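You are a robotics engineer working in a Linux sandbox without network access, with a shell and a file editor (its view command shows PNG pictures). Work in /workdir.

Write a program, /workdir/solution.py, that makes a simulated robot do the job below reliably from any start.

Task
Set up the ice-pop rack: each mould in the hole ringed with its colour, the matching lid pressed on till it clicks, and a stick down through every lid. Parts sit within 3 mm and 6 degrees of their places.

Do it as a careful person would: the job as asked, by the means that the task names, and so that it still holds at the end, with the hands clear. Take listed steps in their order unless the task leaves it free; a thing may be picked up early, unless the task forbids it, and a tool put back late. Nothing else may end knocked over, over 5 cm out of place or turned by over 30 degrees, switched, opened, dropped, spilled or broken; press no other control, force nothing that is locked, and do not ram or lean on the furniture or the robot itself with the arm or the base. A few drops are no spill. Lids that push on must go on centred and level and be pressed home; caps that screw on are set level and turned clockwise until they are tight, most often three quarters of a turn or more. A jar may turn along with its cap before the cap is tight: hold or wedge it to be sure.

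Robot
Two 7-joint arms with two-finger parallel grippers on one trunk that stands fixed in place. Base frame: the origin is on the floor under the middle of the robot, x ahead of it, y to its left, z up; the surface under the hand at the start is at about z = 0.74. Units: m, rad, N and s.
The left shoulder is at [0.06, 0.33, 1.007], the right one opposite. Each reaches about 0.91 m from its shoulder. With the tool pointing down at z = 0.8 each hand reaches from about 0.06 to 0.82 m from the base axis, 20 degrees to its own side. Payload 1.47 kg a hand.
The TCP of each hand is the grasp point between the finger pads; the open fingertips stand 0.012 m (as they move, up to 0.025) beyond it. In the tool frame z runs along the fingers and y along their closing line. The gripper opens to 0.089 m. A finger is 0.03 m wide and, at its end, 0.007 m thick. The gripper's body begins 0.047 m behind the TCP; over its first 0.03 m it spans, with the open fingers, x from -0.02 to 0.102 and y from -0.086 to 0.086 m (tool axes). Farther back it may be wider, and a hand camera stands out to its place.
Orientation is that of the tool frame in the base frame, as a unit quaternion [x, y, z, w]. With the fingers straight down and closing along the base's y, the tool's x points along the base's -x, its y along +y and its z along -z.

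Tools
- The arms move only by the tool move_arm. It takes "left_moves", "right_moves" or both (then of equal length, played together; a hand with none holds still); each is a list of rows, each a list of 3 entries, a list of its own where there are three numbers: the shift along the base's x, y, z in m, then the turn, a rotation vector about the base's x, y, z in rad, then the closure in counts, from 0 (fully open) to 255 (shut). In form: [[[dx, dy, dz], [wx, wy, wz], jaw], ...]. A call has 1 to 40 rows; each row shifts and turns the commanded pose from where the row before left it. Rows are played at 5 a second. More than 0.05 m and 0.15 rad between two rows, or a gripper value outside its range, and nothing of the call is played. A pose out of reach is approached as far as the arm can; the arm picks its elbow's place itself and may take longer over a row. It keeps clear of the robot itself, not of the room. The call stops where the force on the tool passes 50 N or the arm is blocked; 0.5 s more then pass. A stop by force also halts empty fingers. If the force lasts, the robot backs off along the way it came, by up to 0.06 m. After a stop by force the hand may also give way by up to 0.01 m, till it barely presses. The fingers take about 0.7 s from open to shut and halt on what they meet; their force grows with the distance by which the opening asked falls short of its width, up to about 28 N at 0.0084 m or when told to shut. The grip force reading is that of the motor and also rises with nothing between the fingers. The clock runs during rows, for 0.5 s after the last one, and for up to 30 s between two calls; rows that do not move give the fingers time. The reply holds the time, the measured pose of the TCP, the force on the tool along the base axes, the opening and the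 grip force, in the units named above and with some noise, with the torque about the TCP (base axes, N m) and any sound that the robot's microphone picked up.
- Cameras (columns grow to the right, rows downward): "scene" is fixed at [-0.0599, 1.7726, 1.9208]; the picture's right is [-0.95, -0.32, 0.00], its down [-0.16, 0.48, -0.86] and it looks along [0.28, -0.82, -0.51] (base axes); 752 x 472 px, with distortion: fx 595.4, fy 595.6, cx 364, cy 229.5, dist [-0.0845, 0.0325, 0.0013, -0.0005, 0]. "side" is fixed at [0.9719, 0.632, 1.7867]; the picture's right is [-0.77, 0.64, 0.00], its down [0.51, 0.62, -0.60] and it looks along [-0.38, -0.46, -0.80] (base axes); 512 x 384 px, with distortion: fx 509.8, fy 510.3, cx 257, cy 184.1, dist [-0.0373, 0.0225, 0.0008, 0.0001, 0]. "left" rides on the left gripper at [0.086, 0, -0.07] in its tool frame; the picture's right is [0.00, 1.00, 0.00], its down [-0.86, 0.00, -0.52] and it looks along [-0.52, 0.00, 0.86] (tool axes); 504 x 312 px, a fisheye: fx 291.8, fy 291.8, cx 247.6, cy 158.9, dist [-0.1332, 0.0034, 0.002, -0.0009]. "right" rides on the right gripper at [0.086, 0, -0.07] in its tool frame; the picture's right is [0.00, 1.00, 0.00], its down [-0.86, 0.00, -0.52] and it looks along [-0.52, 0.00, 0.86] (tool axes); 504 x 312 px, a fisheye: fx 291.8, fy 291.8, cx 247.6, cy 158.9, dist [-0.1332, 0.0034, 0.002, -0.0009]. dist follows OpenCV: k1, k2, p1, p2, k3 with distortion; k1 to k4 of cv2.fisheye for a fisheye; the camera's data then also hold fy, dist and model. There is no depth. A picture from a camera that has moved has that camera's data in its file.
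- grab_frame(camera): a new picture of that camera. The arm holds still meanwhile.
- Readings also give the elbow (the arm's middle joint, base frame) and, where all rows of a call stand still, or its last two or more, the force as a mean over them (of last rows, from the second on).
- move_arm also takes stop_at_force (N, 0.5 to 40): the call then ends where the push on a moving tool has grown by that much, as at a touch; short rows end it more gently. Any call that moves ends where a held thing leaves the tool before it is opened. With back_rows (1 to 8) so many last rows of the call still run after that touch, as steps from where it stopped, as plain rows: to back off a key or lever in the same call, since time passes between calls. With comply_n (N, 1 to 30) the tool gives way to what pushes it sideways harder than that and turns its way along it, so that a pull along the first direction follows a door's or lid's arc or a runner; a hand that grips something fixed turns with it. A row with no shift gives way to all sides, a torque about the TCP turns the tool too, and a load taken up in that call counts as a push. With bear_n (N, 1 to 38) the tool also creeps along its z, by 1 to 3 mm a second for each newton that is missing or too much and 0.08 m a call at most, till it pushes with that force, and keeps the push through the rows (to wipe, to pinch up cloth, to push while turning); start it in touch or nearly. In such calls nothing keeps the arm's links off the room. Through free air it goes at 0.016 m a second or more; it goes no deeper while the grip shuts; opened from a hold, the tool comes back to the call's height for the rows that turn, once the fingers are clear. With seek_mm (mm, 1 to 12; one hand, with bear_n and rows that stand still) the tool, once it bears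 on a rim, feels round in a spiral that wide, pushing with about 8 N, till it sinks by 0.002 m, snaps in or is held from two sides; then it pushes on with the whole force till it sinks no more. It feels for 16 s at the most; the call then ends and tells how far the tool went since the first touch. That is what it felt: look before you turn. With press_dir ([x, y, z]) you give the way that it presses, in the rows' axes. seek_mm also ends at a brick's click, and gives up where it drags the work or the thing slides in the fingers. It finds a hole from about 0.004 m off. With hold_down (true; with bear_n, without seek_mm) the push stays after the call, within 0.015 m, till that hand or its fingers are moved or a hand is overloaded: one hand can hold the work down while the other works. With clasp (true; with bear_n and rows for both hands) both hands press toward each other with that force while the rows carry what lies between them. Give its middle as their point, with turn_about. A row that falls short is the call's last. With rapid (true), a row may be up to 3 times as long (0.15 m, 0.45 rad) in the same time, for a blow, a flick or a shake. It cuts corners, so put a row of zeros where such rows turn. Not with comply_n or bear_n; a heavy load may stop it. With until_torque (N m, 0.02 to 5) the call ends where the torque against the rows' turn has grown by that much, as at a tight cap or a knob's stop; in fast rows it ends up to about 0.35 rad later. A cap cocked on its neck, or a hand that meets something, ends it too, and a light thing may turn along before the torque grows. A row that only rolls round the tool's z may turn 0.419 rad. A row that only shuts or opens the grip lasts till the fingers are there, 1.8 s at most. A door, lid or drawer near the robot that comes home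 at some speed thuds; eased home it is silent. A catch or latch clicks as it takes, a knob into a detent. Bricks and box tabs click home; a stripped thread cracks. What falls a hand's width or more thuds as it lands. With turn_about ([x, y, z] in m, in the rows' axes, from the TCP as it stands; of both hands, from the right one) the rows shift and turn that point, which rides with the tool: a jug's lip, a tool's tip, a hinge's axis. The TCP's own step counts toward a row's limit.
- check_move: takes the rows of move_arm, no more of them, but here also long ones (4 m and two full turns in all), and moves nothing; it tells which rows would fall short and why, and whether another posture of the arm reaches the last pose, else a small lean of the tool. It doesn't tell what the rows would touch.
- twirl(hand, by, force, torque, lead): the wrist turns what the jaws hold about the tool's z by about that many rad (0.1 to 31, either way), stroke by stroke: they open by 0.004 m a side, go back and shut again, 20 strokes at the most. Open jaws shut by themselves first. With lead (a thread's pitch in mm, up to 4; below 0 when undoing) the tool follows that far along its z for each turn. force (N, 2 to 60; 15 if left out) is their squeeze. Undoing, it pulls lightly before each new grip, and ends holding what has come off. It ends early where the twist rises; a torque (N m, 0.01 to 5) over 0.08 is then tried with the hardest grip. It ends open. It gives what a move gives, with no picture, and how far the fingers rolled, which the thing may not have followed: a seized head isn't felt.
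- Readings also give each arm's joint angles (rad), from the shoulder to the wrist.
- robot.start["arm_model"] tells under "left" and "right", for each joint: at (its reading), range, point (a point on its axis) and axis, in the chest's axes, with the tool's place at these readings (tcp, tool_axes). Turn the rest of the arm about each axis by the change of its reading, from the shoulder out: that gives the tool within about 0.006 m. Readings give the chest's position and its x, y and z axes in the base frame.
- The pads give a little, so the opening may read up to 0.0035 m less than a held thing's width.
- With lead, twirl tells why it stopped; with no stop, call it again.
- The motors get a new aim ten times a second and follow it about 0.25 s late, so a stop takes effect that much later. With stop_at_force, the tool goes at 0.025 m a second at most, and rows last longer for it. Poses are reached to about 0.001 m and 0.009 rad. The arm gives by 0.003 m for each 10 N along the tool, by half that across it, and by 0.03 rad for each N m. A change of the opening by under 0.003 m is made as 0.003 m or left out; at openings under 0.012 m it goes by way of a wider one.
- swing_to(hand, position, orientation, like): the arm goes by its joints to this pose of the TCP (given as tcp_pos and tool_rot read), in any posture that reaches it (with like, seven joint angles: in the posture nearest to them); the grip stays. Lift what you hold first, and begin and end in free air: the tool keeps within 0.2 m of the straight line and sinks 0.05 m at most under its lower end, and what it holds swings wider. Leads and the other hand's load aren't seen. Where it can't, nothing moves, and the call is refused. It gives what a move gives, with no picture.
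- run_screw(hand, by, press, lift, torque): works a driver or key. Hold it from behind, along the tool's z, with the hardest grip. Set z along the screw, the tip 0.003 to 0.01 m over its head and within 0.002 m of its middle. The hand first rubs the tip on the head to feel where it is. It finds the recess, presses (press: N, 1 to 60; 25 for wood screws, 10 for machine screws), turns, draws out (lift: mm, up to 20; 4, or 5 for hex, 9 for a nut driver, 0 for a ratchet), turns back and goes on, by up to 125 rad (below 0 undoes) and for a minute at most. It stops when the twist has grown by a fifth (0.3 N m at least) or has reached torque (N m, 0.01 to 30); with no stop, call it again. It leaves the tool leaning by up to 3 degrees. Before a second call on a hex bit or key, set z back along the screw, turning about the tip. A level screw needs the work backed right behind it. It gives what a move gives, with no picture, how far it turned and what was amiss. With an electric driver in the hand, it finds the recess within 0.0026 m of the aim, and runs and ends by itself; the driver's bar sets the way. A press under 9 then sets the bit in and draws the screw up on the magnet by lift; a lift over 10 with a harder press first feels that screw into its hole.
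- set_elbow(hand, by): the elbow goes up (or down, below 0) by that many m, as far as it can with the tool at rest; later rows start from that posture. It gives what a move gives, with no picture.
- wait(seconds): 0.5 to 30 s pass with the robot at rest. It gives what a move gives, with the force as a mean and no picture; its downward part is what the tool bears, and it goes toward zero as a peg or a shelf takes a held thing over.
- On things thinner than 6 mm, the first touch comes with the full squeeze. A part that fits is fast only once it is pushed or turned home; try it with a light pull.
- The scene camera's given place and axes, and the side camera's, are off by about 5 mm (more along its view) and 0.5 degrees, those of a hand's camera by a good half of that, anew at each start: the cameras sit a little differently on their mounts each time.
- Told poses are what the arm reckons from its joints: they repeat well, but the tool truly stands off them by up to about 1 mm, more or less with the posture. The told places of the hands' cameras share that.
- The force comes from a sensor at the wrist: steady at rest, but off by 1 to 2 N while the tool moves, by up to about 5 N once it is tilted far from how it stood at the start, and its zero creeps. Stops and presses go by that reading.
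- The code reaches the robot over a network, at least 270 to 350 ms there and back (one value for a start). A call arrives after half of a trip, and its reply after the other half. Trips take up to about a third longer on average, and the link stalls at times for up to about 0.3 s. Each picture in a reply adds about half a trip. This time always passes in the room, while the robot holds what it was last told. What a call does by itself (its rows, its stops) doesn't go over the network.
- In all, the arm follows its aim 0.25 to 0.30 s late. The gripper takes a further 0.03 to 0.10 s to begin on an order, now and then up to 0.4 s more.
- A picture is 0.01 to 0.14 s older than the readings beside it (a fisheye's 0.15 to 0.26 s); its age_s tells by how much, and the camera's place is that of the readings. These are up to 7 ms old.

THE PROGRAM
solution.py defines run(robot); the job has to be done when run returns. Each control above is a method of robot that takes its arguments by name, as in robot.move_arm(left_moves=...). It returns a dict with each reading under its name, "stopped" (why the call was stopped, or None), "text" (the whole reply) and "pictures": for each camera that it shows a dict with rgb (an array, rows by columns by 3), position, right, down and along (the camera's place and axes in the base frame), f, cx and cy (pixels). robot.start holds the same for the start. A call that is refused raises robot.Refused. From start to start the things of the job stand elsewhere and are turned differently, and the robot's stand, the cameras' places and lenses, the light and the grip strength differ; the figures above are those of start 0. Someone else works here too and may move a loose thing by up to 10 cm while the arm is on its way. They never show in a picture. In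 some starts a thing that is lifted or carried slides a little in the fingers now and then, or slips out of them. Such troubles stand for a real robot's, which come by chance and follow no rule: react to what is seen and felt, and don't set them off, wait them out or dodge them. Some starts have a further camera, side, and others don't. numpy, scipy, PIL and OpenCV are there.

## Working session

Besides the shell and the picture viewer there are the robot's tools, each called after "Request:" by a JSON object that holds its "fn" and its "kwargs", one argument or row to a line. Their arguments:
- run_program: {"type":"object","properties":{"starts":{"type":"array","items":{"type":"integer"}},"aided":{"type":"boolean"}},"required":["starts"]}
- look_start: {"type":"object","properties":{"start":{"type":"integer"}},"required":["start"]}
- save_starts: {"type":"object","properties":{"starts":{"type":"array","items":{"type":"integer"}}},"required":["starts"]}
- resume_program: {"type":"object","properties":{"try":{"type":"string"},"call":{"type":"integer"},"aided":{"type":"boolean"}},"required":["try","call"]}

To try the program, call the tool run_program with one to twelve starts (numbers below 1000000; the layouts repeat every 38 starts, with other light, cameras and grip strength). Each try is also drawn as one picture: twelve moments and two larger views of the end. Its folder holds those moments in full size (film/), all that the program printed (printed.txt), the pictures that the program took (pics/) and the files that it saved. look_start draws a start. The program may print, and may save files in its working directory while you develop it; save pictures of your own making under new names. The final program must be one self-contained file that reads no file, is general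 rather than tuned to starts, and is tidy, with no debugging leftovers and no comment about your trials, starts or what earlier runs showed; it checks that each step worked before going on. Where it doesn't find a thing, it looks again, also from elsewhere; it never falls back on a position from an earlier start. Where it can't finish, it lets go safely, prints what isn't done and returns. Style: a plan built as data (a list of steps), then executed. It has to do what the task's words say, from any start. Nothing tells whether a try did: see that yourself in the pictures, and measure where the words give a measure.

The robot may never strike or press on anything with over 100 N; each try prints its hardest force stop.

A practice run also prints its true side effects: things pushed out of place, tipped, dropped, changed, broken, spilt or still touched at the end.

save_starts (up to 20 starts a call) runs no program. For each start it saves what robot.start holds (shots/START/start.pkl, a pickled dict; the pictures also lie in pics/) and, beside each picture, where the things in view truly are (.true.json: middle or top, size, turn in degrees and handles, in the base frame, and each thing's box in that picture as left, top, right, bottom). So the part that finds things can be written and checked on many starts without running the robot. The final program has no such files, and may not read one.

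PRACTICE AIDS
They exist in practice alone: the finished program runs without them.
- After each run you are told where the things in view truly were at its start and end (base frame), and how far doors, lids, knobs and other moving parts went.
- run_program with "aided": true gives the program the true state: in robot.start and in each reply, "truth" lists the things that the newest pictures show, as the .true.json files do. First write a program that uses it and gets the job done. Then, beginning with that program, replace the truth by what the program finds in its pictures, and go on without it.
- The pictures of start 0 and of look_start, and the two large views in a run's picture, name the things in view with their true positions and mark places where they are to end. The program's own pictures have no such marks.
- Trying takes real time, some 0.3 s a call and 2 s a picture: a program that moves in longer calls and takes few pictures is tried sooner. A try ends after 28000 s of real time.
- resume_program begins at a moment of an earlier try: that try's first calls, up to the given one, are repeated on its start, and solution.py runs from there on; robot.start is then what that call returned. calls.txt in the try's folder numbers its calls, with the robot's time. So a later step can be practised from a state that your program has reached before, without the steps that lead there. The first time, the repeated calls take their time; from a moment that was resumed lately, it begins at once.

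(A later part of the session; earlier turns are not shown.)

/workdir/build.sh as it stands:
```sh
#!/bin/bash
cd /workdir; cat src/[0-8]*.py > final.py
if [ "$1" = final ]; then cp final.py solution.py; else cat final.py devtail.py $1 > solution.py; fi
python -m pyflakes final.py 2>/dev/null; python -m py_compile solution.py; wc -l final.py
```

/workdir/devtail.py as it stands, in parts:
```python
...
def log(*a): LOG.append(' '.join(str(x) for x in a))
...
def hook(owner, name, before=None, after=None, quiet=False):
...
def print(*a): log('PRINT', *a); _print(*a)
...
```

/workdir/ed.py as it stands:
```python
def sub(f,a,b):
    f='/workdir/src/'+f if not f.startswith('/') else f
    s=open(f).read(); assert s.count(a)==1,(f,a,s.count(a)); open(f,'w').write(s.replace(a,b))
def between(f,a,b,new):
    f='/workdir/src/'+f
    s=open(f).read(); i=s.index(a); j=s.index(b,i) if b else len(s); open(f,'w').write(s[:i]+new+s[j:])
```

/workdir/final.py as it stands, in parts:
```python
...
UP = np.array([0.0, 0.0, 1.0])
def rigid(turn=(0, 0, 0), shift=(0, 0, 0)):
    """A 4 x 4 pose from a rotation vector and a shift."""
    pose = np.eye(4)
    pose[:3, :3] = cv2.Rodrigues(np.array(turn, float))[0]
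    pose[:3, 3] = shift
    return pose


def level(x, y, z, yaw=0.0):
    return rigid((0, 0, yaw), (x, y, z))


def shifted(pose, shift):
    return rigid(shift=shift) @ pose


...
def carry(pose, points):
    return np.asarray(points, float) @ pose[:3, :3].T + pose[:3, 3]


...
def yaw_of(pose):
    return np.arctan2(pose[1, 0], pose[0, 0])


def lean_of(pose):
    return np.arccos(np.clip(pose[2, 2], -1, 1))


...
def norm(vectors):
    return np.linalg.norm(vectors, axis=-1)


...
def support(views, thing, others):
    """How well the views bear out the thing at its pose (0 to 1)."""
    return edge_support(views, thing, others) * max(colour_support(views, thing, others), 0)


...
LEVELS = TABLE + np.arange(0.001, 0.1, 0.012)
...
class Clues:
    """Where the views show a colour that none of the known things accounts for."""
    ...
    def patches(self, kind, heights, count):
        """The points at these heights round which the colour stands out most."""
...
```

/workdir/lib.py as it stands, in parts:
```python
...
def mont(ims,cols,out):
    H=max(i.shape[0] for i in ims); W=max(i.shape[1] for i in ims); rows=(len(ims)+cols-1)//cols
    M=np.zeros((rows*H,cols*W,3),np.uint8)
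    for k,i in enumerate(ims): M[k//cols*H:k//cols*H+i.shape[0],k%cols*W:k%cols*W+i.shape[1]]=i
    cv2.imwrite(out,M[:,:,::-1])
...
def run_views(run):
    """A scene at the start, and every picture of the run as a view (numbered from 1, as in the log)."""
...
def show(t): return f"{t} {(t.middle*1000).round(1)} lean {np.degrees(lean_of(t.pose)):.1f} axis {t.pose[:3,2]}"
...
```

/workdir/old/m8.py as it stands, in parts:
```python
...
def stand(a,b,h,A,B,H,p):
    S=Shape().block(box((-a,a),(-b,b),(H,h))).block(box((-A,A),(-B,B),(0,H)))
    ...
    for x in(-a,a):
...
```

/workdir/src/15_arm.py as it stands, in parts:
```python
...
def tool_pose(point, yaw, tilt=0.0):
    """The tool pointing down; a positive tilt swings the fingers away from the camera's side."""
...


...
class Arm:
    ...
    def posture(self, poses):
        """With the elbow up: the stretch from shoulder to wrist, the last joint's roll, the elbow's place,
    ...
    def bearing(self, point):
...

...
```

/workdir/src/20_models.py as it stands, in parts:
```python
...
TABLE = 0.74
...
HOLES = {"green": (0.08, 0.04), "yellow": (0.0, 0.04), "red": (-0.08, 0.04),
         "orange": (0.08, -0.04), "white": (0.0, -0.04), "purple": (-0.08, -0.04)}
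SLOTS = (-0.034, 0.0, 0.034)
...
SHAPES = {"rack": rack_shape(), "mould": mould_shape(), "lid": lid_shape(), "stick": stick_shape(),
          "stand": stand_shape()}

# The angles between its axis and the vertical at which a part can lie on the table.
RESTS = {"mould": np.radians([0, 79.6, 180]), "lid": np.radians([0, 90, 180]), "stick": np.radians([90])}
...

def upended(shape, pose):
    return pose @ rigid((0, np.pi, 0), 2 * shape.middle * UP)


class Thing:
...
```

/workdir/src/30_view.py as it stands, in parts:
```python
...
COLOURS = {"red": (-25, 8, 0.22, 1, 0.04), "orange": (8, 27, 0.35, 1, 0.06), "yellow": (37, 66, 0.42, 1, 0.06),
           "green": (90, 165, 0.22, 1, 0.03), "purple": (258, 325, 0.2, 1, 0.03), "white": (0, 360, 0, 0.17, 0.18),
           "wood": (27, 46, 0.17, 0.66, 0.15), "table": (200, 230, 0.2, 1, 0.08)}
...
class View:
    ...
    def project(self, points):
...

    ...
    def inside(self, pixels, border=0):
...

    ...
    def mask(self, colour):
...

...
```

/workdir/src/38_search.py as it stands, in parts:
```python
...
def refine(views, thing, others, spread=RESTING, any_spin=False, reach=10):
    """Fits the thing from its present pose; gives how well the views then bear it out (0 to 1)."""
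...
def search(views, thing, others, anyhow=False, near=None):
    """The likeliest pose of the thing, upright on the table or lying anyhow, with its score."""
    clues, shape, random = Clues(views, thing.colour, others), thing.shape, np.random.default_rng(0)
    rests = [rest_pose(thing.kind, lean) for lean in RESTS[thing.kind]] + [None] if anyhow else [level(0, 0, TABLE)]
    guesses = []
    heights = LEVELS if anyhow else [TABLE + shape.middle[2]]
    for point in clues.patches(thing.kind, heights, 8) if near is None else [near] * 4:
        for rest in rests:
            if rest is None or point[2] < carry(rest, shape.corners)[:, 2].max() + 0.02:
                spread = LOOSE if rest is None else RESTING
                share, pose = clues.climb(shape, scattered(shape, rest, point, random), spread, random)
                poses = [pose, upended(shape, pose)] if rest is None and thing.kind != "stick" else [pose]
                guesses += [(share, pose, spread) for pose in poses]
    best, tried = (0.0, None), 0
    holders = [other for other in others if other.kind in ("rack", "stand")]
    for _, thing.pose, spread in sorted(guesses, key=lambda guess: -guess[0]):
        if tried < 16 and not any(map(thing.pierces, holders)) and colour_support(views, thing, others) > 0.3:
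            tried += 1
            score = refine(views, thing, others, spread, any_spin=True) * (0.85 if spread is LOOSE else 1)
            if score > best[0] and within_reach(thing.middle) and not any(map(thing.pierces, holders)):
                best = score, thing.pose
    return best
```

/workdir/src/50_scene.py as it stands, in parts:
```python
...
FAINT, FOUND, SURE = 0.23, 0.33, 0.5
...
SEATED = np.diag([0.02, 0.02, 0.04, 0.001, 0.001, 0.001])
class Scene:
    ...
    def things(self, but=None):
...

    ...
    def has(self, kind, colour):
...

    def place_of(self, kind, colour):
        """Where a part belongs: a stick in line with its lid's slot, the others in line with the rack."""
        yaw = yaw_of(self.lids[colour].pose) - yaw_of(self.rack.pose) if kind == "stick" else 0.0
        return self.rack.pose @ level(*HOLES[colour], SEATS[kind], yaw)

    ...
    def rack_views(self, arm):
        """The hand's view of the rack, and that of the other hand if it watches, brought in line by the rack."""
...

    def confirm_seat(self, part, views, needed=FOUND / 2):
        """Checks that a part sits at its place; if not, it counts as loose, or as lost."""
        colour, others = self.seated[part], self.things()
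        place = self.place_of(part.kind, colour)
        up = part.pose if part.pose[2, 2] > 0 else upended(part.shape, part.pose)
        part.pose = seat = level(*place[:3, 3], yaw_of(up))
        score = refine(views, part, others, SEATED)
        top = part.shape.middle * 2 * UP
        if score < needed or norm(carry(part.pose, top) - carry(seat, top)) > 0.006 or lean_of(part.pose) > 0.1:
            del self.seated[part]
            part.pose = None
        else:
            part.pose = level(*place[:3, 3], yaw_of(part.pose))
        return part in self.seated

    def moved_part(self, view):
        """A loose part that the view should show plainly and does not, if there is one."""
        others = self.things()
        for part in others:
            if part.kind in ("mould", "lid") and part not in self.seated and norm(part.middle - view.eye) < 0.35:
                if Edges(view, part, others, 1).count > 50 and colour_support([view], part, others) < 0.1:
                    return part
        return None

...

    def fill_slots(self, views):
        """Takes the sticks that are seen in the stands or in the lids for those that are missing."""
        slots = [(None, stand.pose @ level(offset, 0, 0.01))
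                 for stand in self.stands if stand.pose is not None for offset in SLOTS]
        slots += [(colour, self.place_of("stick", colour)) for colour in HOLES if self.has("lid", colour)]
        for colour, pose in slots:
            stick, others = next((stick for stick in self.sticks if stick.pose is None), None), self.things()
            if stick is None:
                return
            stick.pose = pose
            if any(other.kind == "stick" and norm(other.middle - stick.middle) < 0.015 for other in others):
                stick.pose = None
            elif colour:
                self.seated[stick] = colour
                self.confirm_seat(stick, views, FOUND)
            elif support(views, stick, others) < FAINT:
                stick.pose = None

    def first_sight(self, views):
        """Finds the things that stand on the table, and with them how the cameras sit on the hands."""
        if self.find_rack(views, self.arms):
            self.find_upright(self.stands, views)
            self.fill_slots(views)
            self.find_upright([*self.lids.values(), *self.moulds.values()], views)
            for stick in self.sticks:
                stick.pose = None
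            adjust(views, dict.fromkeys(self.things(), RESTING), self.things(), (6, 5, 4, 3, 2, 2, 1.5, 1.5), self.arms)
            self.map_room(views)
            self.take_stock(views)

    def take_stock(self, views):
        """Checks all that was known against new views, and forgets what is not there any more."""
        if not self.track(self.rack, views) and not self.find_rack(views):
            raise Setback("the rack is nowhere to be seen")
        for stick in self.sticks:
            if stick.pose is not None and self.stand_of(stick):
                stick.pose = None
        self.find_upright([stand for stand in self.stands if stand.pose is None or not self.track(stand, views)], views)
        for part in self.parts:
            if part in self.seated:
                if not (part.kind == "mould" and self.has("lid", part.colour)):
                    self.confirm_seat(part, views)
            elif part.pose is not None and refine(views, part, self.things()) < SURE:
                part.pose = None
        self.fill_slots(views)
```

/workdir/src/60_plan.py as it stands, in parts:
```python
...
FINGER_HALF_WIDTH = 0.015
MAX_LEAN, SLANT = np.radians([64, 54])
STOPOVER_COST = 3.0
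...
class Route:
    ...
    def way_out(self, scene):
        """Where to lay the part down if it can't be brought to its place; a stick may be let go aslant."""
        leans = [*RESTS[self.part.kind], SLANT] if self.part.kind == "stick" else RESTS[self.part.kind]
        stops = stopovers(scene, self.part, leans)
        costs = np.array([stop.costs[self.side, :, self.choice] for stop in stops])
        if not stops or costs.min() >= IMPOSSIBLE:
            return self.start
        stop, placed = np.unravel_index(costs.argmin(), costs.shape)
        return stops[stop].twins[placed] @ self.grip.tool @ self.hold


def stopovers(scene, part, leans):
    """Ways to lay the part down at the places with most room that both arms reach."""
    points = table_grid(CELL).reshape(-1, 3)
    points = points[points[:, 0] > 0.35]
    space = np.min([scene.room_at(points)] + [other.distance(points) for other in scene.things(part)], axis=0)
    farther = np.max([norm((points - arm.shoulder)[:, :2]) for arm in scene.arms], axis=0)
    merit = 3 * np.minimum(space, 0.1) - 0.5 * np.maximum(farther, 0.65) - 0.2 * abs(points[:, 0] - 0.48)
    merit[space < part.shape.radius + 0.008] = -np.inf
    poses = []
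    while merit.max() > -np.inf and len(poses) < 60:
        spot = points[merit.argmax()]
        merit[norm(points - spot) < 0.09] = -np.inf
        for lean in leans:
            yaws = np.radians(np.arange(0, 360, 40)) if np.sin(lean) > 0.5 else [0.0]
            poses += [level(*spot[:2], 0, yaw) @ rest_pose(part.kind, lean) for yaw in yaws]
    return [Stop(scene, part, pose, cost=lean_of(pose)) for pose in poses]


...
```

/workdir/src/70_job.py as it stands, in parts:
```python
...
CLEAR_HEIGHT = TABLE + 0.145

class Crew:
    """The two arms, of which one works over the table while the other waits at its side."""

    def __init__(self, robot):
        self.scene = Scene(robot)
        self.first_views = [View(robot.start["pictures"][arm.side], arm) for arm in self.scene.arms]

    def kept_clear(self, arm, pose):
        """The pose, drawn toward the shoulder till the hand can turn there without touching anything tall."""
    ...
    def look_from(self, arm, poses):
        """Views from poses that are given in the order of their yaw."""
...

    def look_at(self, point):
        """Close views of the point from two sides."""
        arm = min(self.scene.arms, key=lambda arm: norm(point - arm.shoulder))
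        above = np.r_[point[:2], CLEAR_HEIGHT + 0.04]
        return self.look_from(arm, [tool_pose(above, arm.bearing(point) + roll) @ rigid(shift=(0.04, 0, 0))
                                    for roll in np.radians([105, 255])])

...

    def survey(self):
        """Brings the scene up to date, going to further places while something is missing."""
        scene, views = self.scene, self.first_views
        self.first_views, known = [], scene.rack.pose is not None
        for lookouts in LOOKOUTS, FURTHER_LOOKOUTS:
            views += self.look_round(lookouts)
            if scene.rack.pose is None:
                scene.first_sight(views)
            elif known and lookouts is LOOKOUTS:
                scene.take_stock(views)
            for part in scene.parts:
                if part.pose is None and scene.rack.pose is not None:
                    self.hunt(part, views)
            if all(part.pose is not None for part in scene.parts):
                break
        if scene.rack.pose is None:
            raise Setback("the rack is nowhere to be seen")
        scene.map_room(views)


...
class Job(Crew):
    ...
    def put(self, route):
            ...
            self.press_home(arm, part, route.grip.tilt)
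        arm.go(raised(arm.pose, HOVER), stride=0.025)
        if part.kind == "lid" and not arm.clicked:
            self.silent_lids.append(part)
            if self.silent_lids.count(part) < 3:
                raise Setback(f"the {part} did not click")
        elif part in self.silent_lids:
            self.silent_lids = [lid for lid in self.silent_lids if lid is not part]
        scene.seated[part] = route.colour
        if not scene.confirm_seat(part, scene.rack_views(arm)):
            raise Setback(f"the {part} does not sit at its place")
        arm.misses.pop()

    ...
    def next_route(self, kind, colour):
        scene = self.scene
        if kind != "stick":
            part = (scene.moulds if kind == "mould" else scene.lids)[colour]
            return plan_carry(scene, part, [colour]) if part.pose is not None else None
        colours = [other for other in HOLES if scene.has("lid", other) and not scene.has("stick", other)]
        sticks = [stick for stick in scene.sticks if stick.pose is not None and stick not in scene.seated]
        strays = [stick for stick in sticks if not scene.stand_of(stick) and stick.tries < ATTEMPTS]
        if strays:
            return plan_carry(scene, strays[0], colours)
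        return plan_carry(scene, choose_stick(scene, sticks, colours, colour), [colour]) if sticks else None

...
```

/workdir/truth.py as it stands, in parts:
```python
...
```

View /workdir/v/a.png

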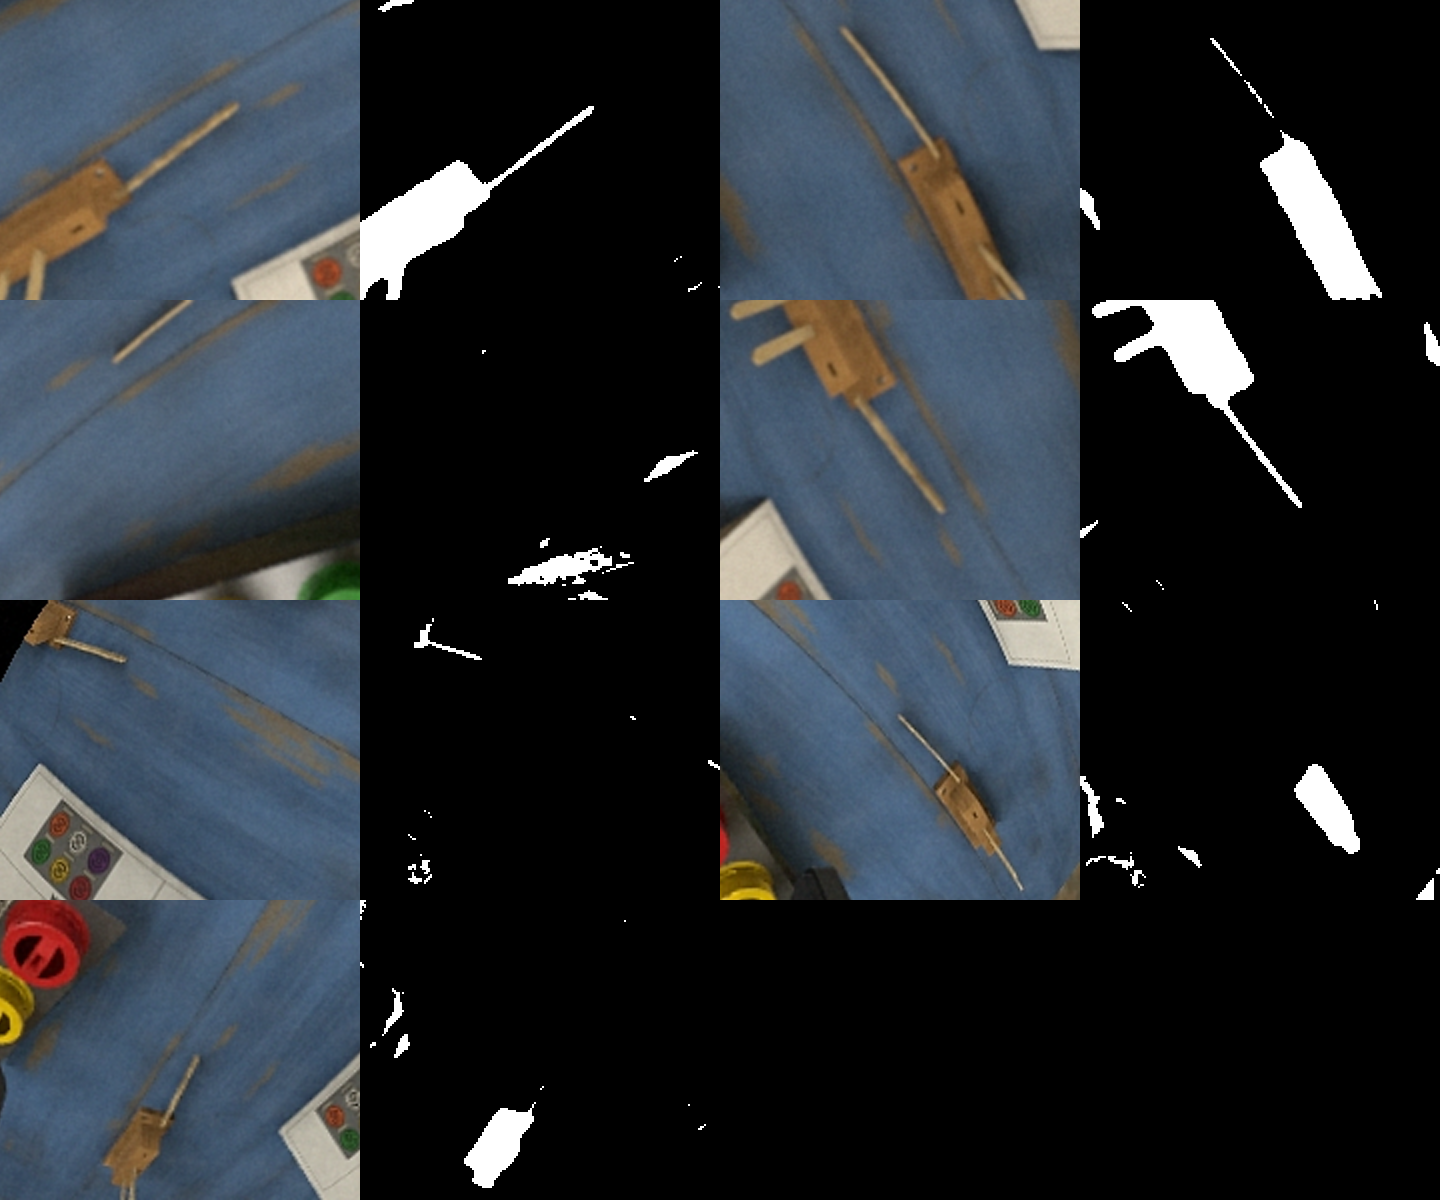

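```bash
cd /workdir && cat > e.py <<'EOF'
from ed import *
# rests with spin
between('20_models.py','# The angles between its axis','def upended','''# How a part can lie on the table: the lean of its axis and its spin about that axis, in degrees.
RESTS = {"mould": [(0, 0), (79.6, 0), (180, 0)], "lid": [(0, 0), (90, 0), (180, 0)], "stick": [(90, 90), (90, 0)]}


def rest_pose(kind, lean, spin):
    """The part with its lowest point on the table and its middle over the origin, leaning about y."""
    shape = SHAPES[kind]
    pose = rigid((0, np.radians(lean), 0)) @ level(*-shape.middle, np.radians(spin))
    return shifted(pose, UP * (TABLE - carry(pose, shape.corners)[:, 2].min()))


''')
sub('38_search.py','[rest_pose(thing.kind, lean) for lean in RESTS[thing.kind]]','[rest_pose(thing.kind, *rest) for rest in RESTS[thing.kind]]')
sub('60_plan.py','MAX_LEAN, SLANT = np.radians([64, 54])','MAX_LEAN = np.radians(64)\nSLANTS = {"stick": [(54, 90), (54, 0)]}')
sub('60_plan.py','''        leans = [*RESTS[self.part.kind], SLANT] if self.part.kind == "stick" else RESTS[self.part.kind]
        stops = stopovers(scene, self.part, leans)
''','''        stops = stopovers(scene, self.part, RESTS[self.part.kind] + SLANTS.get(self.part.kind, []))
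''')
sub('60_plan.py','def stopovers(scene, part, leans):','def stopovers(scene, part, rests):')
sub('60_plan.py','''        for lean in leans:
            yaws = np.radians(np.arange(0, 360, 40)) if np.sin(lean) > 0.5 else [0.0]
            poses += [level(*spot[:2], 0, yaw) @ rest_pose(part.kind, lean) for yaw in yaws]
''','''        for lean, spin in rests:
            yaws = np.radians(np.arange(0, 360, 40)) if lean % 180 else [0.0]
            poses += [level(*spot[:2], 0, yaw) @ rest_pose(part.kind, lean, spin) for yaw in yaws]
''')
# seats
between('50_scene.py','    def confirm_seat','    def moved_part','''    def sits(self, part, colour, views):
        """Whether the views show the part at its place in that hole; if so, it takes that pose."""
        place = self.place_of(part.kind, colour)
        seat = level(*place[:3, 3], yaw_of(part.pose)) if part.kind == "lid" else place
        ghost, top = Thing(part.kind, part.colour, seat), 2 * part.shape.middle * UP
        score = refine(views, ghost, self.things(part), SEATED)
        if score < FAINT or norm(carry(ghost.pose, top) - carry(seat, top)) > 0.006 or lean_of(ghost.pose) > 0.1:
            return False
        part.pose = level(*place[:3, 3], yaw_of(ghost.pose))
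        return True

''')
sub('50_scene.py','''    def place_of(self, kind, colour):''','''    def topmost(self):
        """For each hole that holds anything, the part that went in last."""
        return {colour: part for part, colour in self.seated.items()}

    def open_lids(self):
        return [colour for colour, part in self.topmost().items() if part.kind == "lid"]

    def place_of(self, kind, colour):''')
between('50_scene.py','    def fill_slots','    def first_sight','''    def fill_slots(self, views):
        """Takes the sticks that are seen in the stands for those that are missing."""
        slots = [stand.pose @ level(x, 0, 0.01) for stand in self.stands if stand.pose is not None for x in SLOTS]
        missing = [stick for stick in self.sticks if stick.pose is None]
        for pose in slots:
            if missing and support(views, Thing("stick", "wood", pose), self.things()) > FAINT:
                missing.pop(0).pose = pose

''')
between('50_scene.py','        for part in self.parts:\n            if part in self.seated:','        self.fill_slots(views)\n','''        for part in self.parts:
            if part.pose is not None and part not in self.seated and refine(views, part, self.things()) < SURE:
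                part.pose = None
''')
between('70_job.py','    def look_at(self, point):','    def survey','''    def nearer_arm(self, point):
        return min(self.scene.arms, key=lambda arm: norm(point - arm.shoulder) + 0.05 * arm.parked)

    def look_at(self, point):
        """Close views of the point from two sides."""
        arm = self.nearer_arm(point)
        return self.look_from(arm, [close_up(point, arm.bearing(point) + roll) for roll in np.radians([105, 255])])

    def look_into(self, place):
        """A close view of a place in the rack, aslant so that a stick shows both its face and its lean."""
        arm = self.nearer_arm(place[:3, 3])
        poses = [close_up(place[:3, 3], yaw_of(place) + yaw) for yaw in np.radians([45, 135, 225, 315])]
        return self.look_from(arm, [min(poses, key=lambda pose: abs(arm.posture(pose)[1] - np.clip(arm.roll, 1.7, 4.6)))])

    def confirm(self, part, colour, views=()):
        """Checks that the part sits in that hole, if need be from close by; if it does not, it counts as lost."""
        scene = self.scene
        place = scene.place_of(part.kind, colour)
        if views and scene.sits(part, colour, views) or scene.sits(part, colour, self.look_into(place)):
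            scene.seated[part] = colour
        else:
            scene.seated.pop(part, None)
            part.pose = None
        return part in scene.seated

    def hunt(self, part, views):
        """Looks for a part however it may lie, and checks what it finds from close by."""
        if part.kind == "stick" and any(self.confirm(part, colour) for colour in self.scene.open_lids()):
            return
        decoys = []
        for _ in range(3):
            _, part.pose = search(views, part, self.scene.things(part) + decoys, anyhow=True)
            if part.pose is None:
                return
            spot = part.middle
            close = self.look_at(spot)
            views += close
            _, pose = search(views, part, self.scene.things(part) + decoys, anyhow=True, near=spot)
            part.pose = pose
            if pose is not None and support(close, part, self.scene.things()) > (FOUND + SURE) / 2:
                return
            decoys += [Thing(part.kind, part.colour, pose)] if pose is not None else []
        part.pose = None

''')
sub('70_job.py','''                scene.take_stock(views)
''','''                scene.take_stock(views)
                for colour, part in scene.topmost().items():
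                    self.confirm(part, colour, views)
''')
sub('70_job.py','''class Crew:''','''def close_up(point, yaw):
    return tool_pose((*point[:2], CLEAR_HEIGHT + 0.04), yaw) @ rigid(shift=(0.04, 0, 0))


class Crew:''')
sub('70_job.py','''        scene.seated[part] = route.colour
        if not scene.confirm_seat(part, scene.rack_views(arm)):
''','''        if not self.confirm(part, route.colour, () if part.kind == "stick" else scene.rack_views(arm)):
''')
sub('70_job.py','''        colours = [other for other in HOLES if scene.has("lid", other) and not scene.has("stick", other)]
''','''        colours = scene.open_lids()
''')
EOF
python e.py && grep -n "seated" src/*.py | cut -c1-160
```

```text
src/50_scene.py:22:        self.seated = {}
src/50_scene.py:32:        return any(part.kind == kind and hole == colour for part, hole in self.seated.items())
src/50_scene.py:36:        return {colour: part for part, colour in self.seated.items()}
src/50_scene.py:55:        inside = self.seated if holder is self.rack else [
src/50_scene.py:101:            if part.kind in ("mould", "lid") and part not in self.seated and norm(part.middle - view.eye) < 0.35:
src/50_scene.py:127:        inside = [Thing(part.kind, part.colour, ghost.pose @ inverse(self.rack.pose) @ part.pose) for part in self.seated]
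src/50_scene.py:170:            if part.pose is not None and part not in self.seated and refine(views, part, self.things()) < SURE:
src/70_job.py:95:            scene.seated[part] = colour
src/70_job.py:97:            scene.seated.pop(part, None)
src/70_job.py:99:        return part in scene.seated
src/70_job.py:305:        sticks = [stick for stick in scene.sticks if stick.pose is not None and stick not in scene.seated]
```

```bash
cd /workdir && cat > t14.py <<'EOF'
from lib import *
sc,first,views=run_views('013_start2')
def streak(v):
    rgb=v.image*v.arm.gains
    k=cv2.getStructuringElement(cv2.MORPH_ELLIPSE,(7,7))
    red=rgb[...,0]; warm=rgb[...,0]-rgb[...,2]
    r=cv2.morphologyEx(red,cv2.MORPH_TOPHAT,k); w=cv2.morphologyEx(warm,cv2.MORPH_TOPHAT,k)
    return r/(red+1),w/(red+1)
ims=[]
for k in (127,129,131,133):
    v=views[k]
    r,w=streak(v)
    for s in (-.03,0,.03):
        q=v.project(np.array([0.675,-0.181+s,0.75])); x,y=np.round(q).astype(int)
        if v.inside(q,5): print(k,r[y-4:y+5,x-4:x+5].max().round(2),w[y-4:y+5,x-4:x+5].max().round(2),v.hsv[y-4:y+5,x-4:x+5].reshape(-1,3)[r[y-4:y+5,x-4:x+5].argmax()])
    m=np.dstack([v.mask('wood'),(r>0.22)&(w>0.13)&v.usable,(r>0.22)&(w>0.13)&v.usable]).astype(np.uint8)*255
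    ims+=[v.rgb,m]
mont(ims,2,'v/a.png')
EOF
python t14.py | cut -c1-300
```

```text
127 0.43 0.37 [37.53  0.24  0.59]
127 0.4 0.34 [38.22  0.23  0.58]
127 0.41 0.32 [36.19  0.28  0.62]
129 0.52 0.31 [35.31  0.14  0.53]
131 0.61 0.42 [38.41  0.2   0.54]
131 0.63 0.41 [40.53  0.21  0.57]
131 0.59 0.39 [37.73  0.2   0.5 ]
133 0.57 0.27 [193.79   0.03   0.51]
133 0.54 0.3 [206.03   0.06   0.51]
133 0.56 0.44 [64.51  0.03  0.51]
```

View /workdir/v/a.png

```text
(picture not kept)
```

```bash
cd /workdir && cat > e.py <<'EOF'
from ed import *
between('30_view.py','    def mask(self, colour):','    def lookup','''    def streaks(self):
        """Thin lines that are lighter and warmer than their surroundings, as a stick is even where blur hides its hue."""
        red, blue = self.image[..., 0], self.image[..., 2]
        disc = cv2.getStructuringElement(cv2.MORPH_ELLIPSE, (7, 7))
        lighter, warmer = (cv2.morphologyEx(channel, cv2.MORPH_TOPHAT, disc) for channel in (red, red - blue))
        return (lighter > 0.25 * red) & (warmer > 0.15 * red) & (self.hsv[..., 1] < 0.35) & (self.hsv[..., 2] > 0.15)

    def mask(self, colour):
        if colour not in self.masks:
            low, high, pale, deep, dark = COLOURS[colour]
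            hue, saturation, value = self.hsv.transpose(2, 0, 1)
            mask = ((hue - low) % 360 <= high - low) & (saturation >= pale) & (saturation <= deep) & (value > dark)
            self.masks[colour] = (mask | self.streaks() if colour == "wood" else mask) & self.usable
        return self.masks[colour]

''')
EOF
python e.py; cat >> devtail.py <<'EOF'
STATES = {}
def _state(s, kind, colour):
    sc = s.scene; things = [sc.rack, *sc.stands, *sc.parts]
    STATES[(kind, colour)] = dict(n=PROXY.n, poses=[None if t.pose is None else t.pose.copy() for t in things], room=sc.room.astype(np.float32),
        seated=[(things.index(p), c) for p, c in sc.seated.items()], arms=[(a.mount, a.gains, a.parked, a.jaw) for a in sc.arms], model=PROXY.start['arm_model'])
    if 'REPLAY' not in globals(): pickle.dump(STATES, open('states.pkl', 'wb'))
hook(Job, 'fit', _state)
hook(Crew, 'look_into', lambda s, place: log('LOOKINTO'))
EOF
./build.sh; cat > t15.py <<'EOF'
from lib import *
# offline hunt for the on-edge stick of 013_start2
sc,first,views=run_views('013_start2')
sc.first_sight(first+views[1:9])
print([show(t) for t in sc.stands])
for c in HOLES:
    for k,d in (('mould',sc.moulds),('lid',sc.lids)):
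        d[c].pose=sc.place_of(k,c); sc.seated[d[c]]=c
V=views[127:135]
sc.take_stock(V)
st=[s for s in sc.sticks if s.pose is None]; print(len(st))
for c in HOLES:
    g=Thing('stick','wood',sc.place_of('stick',c)); print(c,'%.2f'%refine(V,g,sc.things(),SEATED),end=' ')
print(sc.sits(st[0],'green',V))
st[0].pose=sc.place_of('stick','green')
cl=Clues(V,'wood',sc.things())
print([p.round(3) for p in cl.patches('stick',LEVELS,8)])
t=time.time(); s,st[1].pose=search(V,st[1],sc.things(),anyhow=True); print(s,show(st[1]),st[1].pose[:3,0],time.time()-t)
EOF
python t15.py
```

```text
1688 final.py
['wood stand [670.9 238.7 762. ] lean 0.1 axis [0. 0. 1.]', 'wood stand [ 671.8 -297.7  761.7] lean 0.1 axis [0. 0. 1.]']
2
green 0.09 yellow 0.05 red 0.00 orange 0.00 white 0.03 purple 0.00 False
[array([ 0.47, -0.11,  0.8 ]), array([ 0.54, -0.18,  0.74]), array([ 0.67, -0.13,  0.75]), array([ 0.53, -0.06,  0.75]), array([ 0.68, -0.19,  0.75]), array([0.67, 0.2 , 0.79]), array([ 0.42, -0.09,  0.81]), array([ 0.63, -0.6 ,  0.84])]
0.7779670863358219 wood stick [ 677.  -181.4  745.8] lean 90.0 axis [-0.11  0.99  0.  ] [-0.  0. -1.] 6.441725730895996
```

Request:
{"fn": "run_program", "kwargs": {
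  "starts": [3,4,5],
  "aided": true
}}

```text
start 3: the program ran to its end; ended at 1114 s after 467 calls; force stops 1, the hardest at 50 N; side effects: none; picture: runs/014_start3/film.png
truly, at the start (base frame, m): ice-pop rack middle [0.534, -0.022, 0.77], turned 2.0 degrees; red ice-pop mould middle [0.537, -0.169, 0.777], turned 86.0 degrees; lolly stick middle [0.672, 0.273, 0.807], turned -90.0 degrees; yellow ice-pop mould middle [0.643, 0.139, 0.777], turned 112.0 degrees; lolly stick middle [0.672, 0.239, 0.807], turned -90.0 degrees; green ice-pop mould middle [0.302, -0.144, 0.777], turned -133.0 degrees; lolly stick middle [0.672, 0.205, 0.807], turned -90.0 degrees; purple ice-pop mould middle [0.538, 0.393, 0.777], turned -131.0 degrees; lolly stick middle [0.672, -0.263, 0.807], turned -90.0 degrees; white ice-pop mould middle [0.679, -0.207, 0.777], turned -42.0 degrees; lolly stick middle [0.672, -0.297, 0.807], turned -90.0 degrees; orange ice-pop mould middle [0.576, 0.305, 0.777], turned -21.0 degrees; lolly stick middle [0.672, -0.331, 0.807], turned -90.0 degrees; red slotted lid middle [0.393, 0.251, 0.749], turned -127.0 degrees; yellow slotted lid middle [0.404, -0.276, 0.749], turned 35.0 degrees; green slotted lid middle [0.621, -0.454, 0.749], turned -31.0 degrees
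truly, at the end (base frame, m): ice-pop rack middle [0.534, -0.022, 0.77], turned 2.0 degrees; red ice-pop mould middle [0.452, 0.02, 0.787], turned 101.0 degrees; lolly stick middle [0.455, -0.06, 0.81], turned 3.0 degrees; yellow ice-pop mould middle [0.532, 0.023, 0.787], turned 94.0 degrees; lolly stick middle [0.452, 0.02, 0.81], turned 4.0 degrees; green ice-pop mould middle [0.612, 0.027, 0.787], turned -82.0 degrees; lolly stick middle [0.612, 0.026, 0.81], turned 5.0 degrees; purple ice-pop mould middle [0.455, -0.06, 0.787], turned 178.0 degrees; lolly stick middle [0.533, 0.023, 0.81], turned -174.0 degrees; white ice-pop mould middle [0.535, -0.057, 0.787], turned -9.0 degrees; lolly stick middle [0.616, -0.053, 0.81], turned -176.0 degrees; orange ice-pop mould middle [0.616, -0.053, 0.787], turned -75.0 degrees; lolly stick middle [0.535, -0.057, 0.81], turned -1.0 degrees; red slotted lid middle [0.452, 0.02, 0.824], turned -176.0 degrees; yellow slotted lid middle [0.532, 0.023, 0.825], turned 6.0 degrees; green slotted lid middle [0.612, 0.027, 0.825], turned 5.0 degrees
white mould: the white mould is not where it was; looking again
purple stick: the wood stick does not sit at its place; looking again

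start 4: the program ran to its end; ended at 1180 s after 493 calls; force stops 0; side effects: ip stick is still touched; picture: runs/014_start4/film.png
truly, at the start (base frame, m): ice-pop rack middle [0.458, -0.026, 0.77], turned 179.0 degrees; red ice-pop mould middle [0.697, -0.075, 0.777], turned -17.0 degrees; lolly stick middle [0.672, 0.273, 0.807], turned -90.0 degrees; yellow ice-pop mould middle [0.672, 0.006, 0.777], turned 3.0 degrees; lolly stick middle [0.672, 0.239, 0.807], turned -90.0 degrees; green ice-pop mould middle [0.603, -0.168, 0.777], turned 81.0 degrees; lolly stick middle [0.672, 0.205, 0.807], turned -90.0 degrees; purple ice-pop mould middle [0.55, 0.291, 0.777], turned 107.0 degrees; lolly stick middle [0.672, -0.263, 0.807], turned -90.0 degrees; white ice-pop mould middle [0.786, -0.283, 0.777], turned 29.0 degrees; lolly stick middle [0.672, -0.297, 0.807], turned -90.0 degrees; orange ice-pop mould middle [0.426, 0.259, 0.777], turned -103.0 degrees; lolly stick middle [0.672, -0.331, 0.807], turned -90.0 degrees; red slotted lid middle [0.616, 0.417, 0.749], turned 161.0 degrees; yellow slotted lid middle [0.347, -0.25, 0.749], turned 52.0 degrees; green slotted lid middle [0.555, -0.309, 0.749], turned 42.0 degrees
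truly, at the end (base frame, m): ice-pop rack middle [0.458, -0.026, 0.77], turned 179.0 degrees; red ice-pop mould middle [0.537, -0.072, 0.787], turned -10.0 degrees; lolly stick middle [0.672, 0.273, 0.807], turned -90.0 degrees; yellow ice-pop mould middle [0.458, -0.072, 0.787], turned -21.0 degrees; lolly stick middle [0.458, 0.009, 0.915], turned 0.0 degrees; green ice-pop mould middle [0.378, -0.071, 0.787], turned 113.0 degrees; lolly stick middle [0.378, 0.01, 0.81], turned 0.0 degrees; purple ice-pop mould middle [0.539, 0.007, 0.787], turned 52.0 degrees; lolly stick middle [0.378, -0.071, 0.81], turned -180.0 degrees; white ice-pop mould middle [0.459, 0.008, 0.787], turned 68.0 degrees; lolly stick middle [0.458, -0.072, 0.81], turned 179.0 degrees; orange ice-pop mould middle [0.378, 0.009, 0.787], turned -133.0 degrees; lolly stick middle [0.537, -0.073, 0.81], turned -180.0 degrees; red slotted lid middle [0.537, -0.072, 0.825], turned -180.0 degrees; yellow slotted lid middle [0.458, -0.072, 0.825], turned 0.0 degrees; green slotted lid middle [0.378, -0.071, 0.825], turned -1.0 degrees
purple mould: the purple mould is not where it was; looking again
yellow stick: the wood stick does not sit at its place; looking again
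red stick: the wood stick does not sit at its place; looking again
white stick: the wood stick slipped out of the fingers; looking again
File "solution.py", line 356, in go
    raise Setback(f"the {self.side} arm does not get there")
          ~~~~~~~^^^^^^^^^^^^^^^^^^^^^^^^^^^^^^^^^^^^^^^^^^^
  File "solution.py", line 1758, in _setback
    if SETBACKS[0] > MAX_SETBACKS: raise RuntimeError('dev: too many setbacks')
                                   ^^^^^^^^^^^^^^^^^^^^^^^^^^^^^^^^^^^^^^^^^^^^
RuntimeError: dev: too many setbacks

start 5: the program ran to its end; ended at 1157 s after 492 calls; force stops 0; side effects: none; picture: runs/014_start5/film.png
truly, at the start (base frame, m): ice-pop rack middle [0.62, -0.06, 0.77], turned -94.0 degrees; red ice-pop mould middle [0.482, -0.224, 0.777], turned -97.0 degrees; lolly stick middle [0.722, 0.223, 0.807], turned -90.0 degrees; yellow ice-pop mould middle [0.787, 0.14, 0.777], turned 178.0 degrees; lolly stick middle [0.722, 0.189, 0.807], turned -90.0 degrees; green ice-pop mould middle [0.791, -0.274, 0.777], turned 3.0 degrees; lolly stick middle [0.722, 0.155, 0.807], turned -90.0 degrees; purple ice-pop mould middle [0.761, 0.3, 0.777], turned 89.0 degrees; lolly stick middle [0.722, -0.313, 0.807], turned -90.0 degrees; white ice-pop mould middle [0.775, -0.161, 0.777], turned 115.0 degrees; lolly stick middle [0.722, -0.347, 0.807], turned -90.0 degrees; orange ice-pop mould middle [0.779, 0.007, 0.777], turned -40.0 degrees; lolly stick middle [0.722, -0.381, 0.807], turned -90.0 degrees; red slotted lid middle [0.441, -0.097, 0.749], turned 10.0 degrees; yellow slotted lid middle [0.625, -0.349, 0.749], turned -29.0 degrees; green slotted lid middle [0.592, -0.244, 0.749], turned -129.0 degrees
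truly, at the end (base frame, m): ice-pop rack middle [0.62, -0.06, 0.77], turned -94.0 degrees; red ice-pop mould middle [0.672, 0.016, 0.787], turned -96.0 degrees; lolly stick middle [0.593, 0.022, 0.81], turned -94.0 degrees; yellow ice-pop mould middle [0.666, -0.064, 0.787], turned 174.0 degrees; lolly stick middle [0.586, -0.058, 0.81], turned -94.0 degrees; green ice-pop mould middle [0.66, -0.144, 0.787], turned 6.0 degrees; lolly stick middle [0.673, 0.017, 0.81], turned -93.0 degrees; purple ice-pop mould middle [0.592, 0.022, 0.787], turned 36.0 degrees; lolly stick middle [0.581, -0.138, 0.81], turned -92.0 degrees; white ice-pop mould middle [0.586, -0.058, 0.787], turned 131.0 degrees; lolly stick middle [0.666, -0.064, 0.81], turned 84.0 degrees; orange ice-pop mould middle [0.581, -0.138, 0.787], turned -74.0 degrees; lolly stick middle [0.66, -0.144, 0.81], turned 85.0 degrees; red slotted lid middle [0.672, 0.016, 0.825], turned 86.0 degrees; yellow slotted lid middle [0.666, -0.064, 0.825], turned 84.0 degrees; green slotted lid middle [0.66, -0.144, 0.825], turned -95.0 degrees
orange mould: the orange mould does not go into its place; looking again
white mould: the white mould is not where it was; looking again
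```

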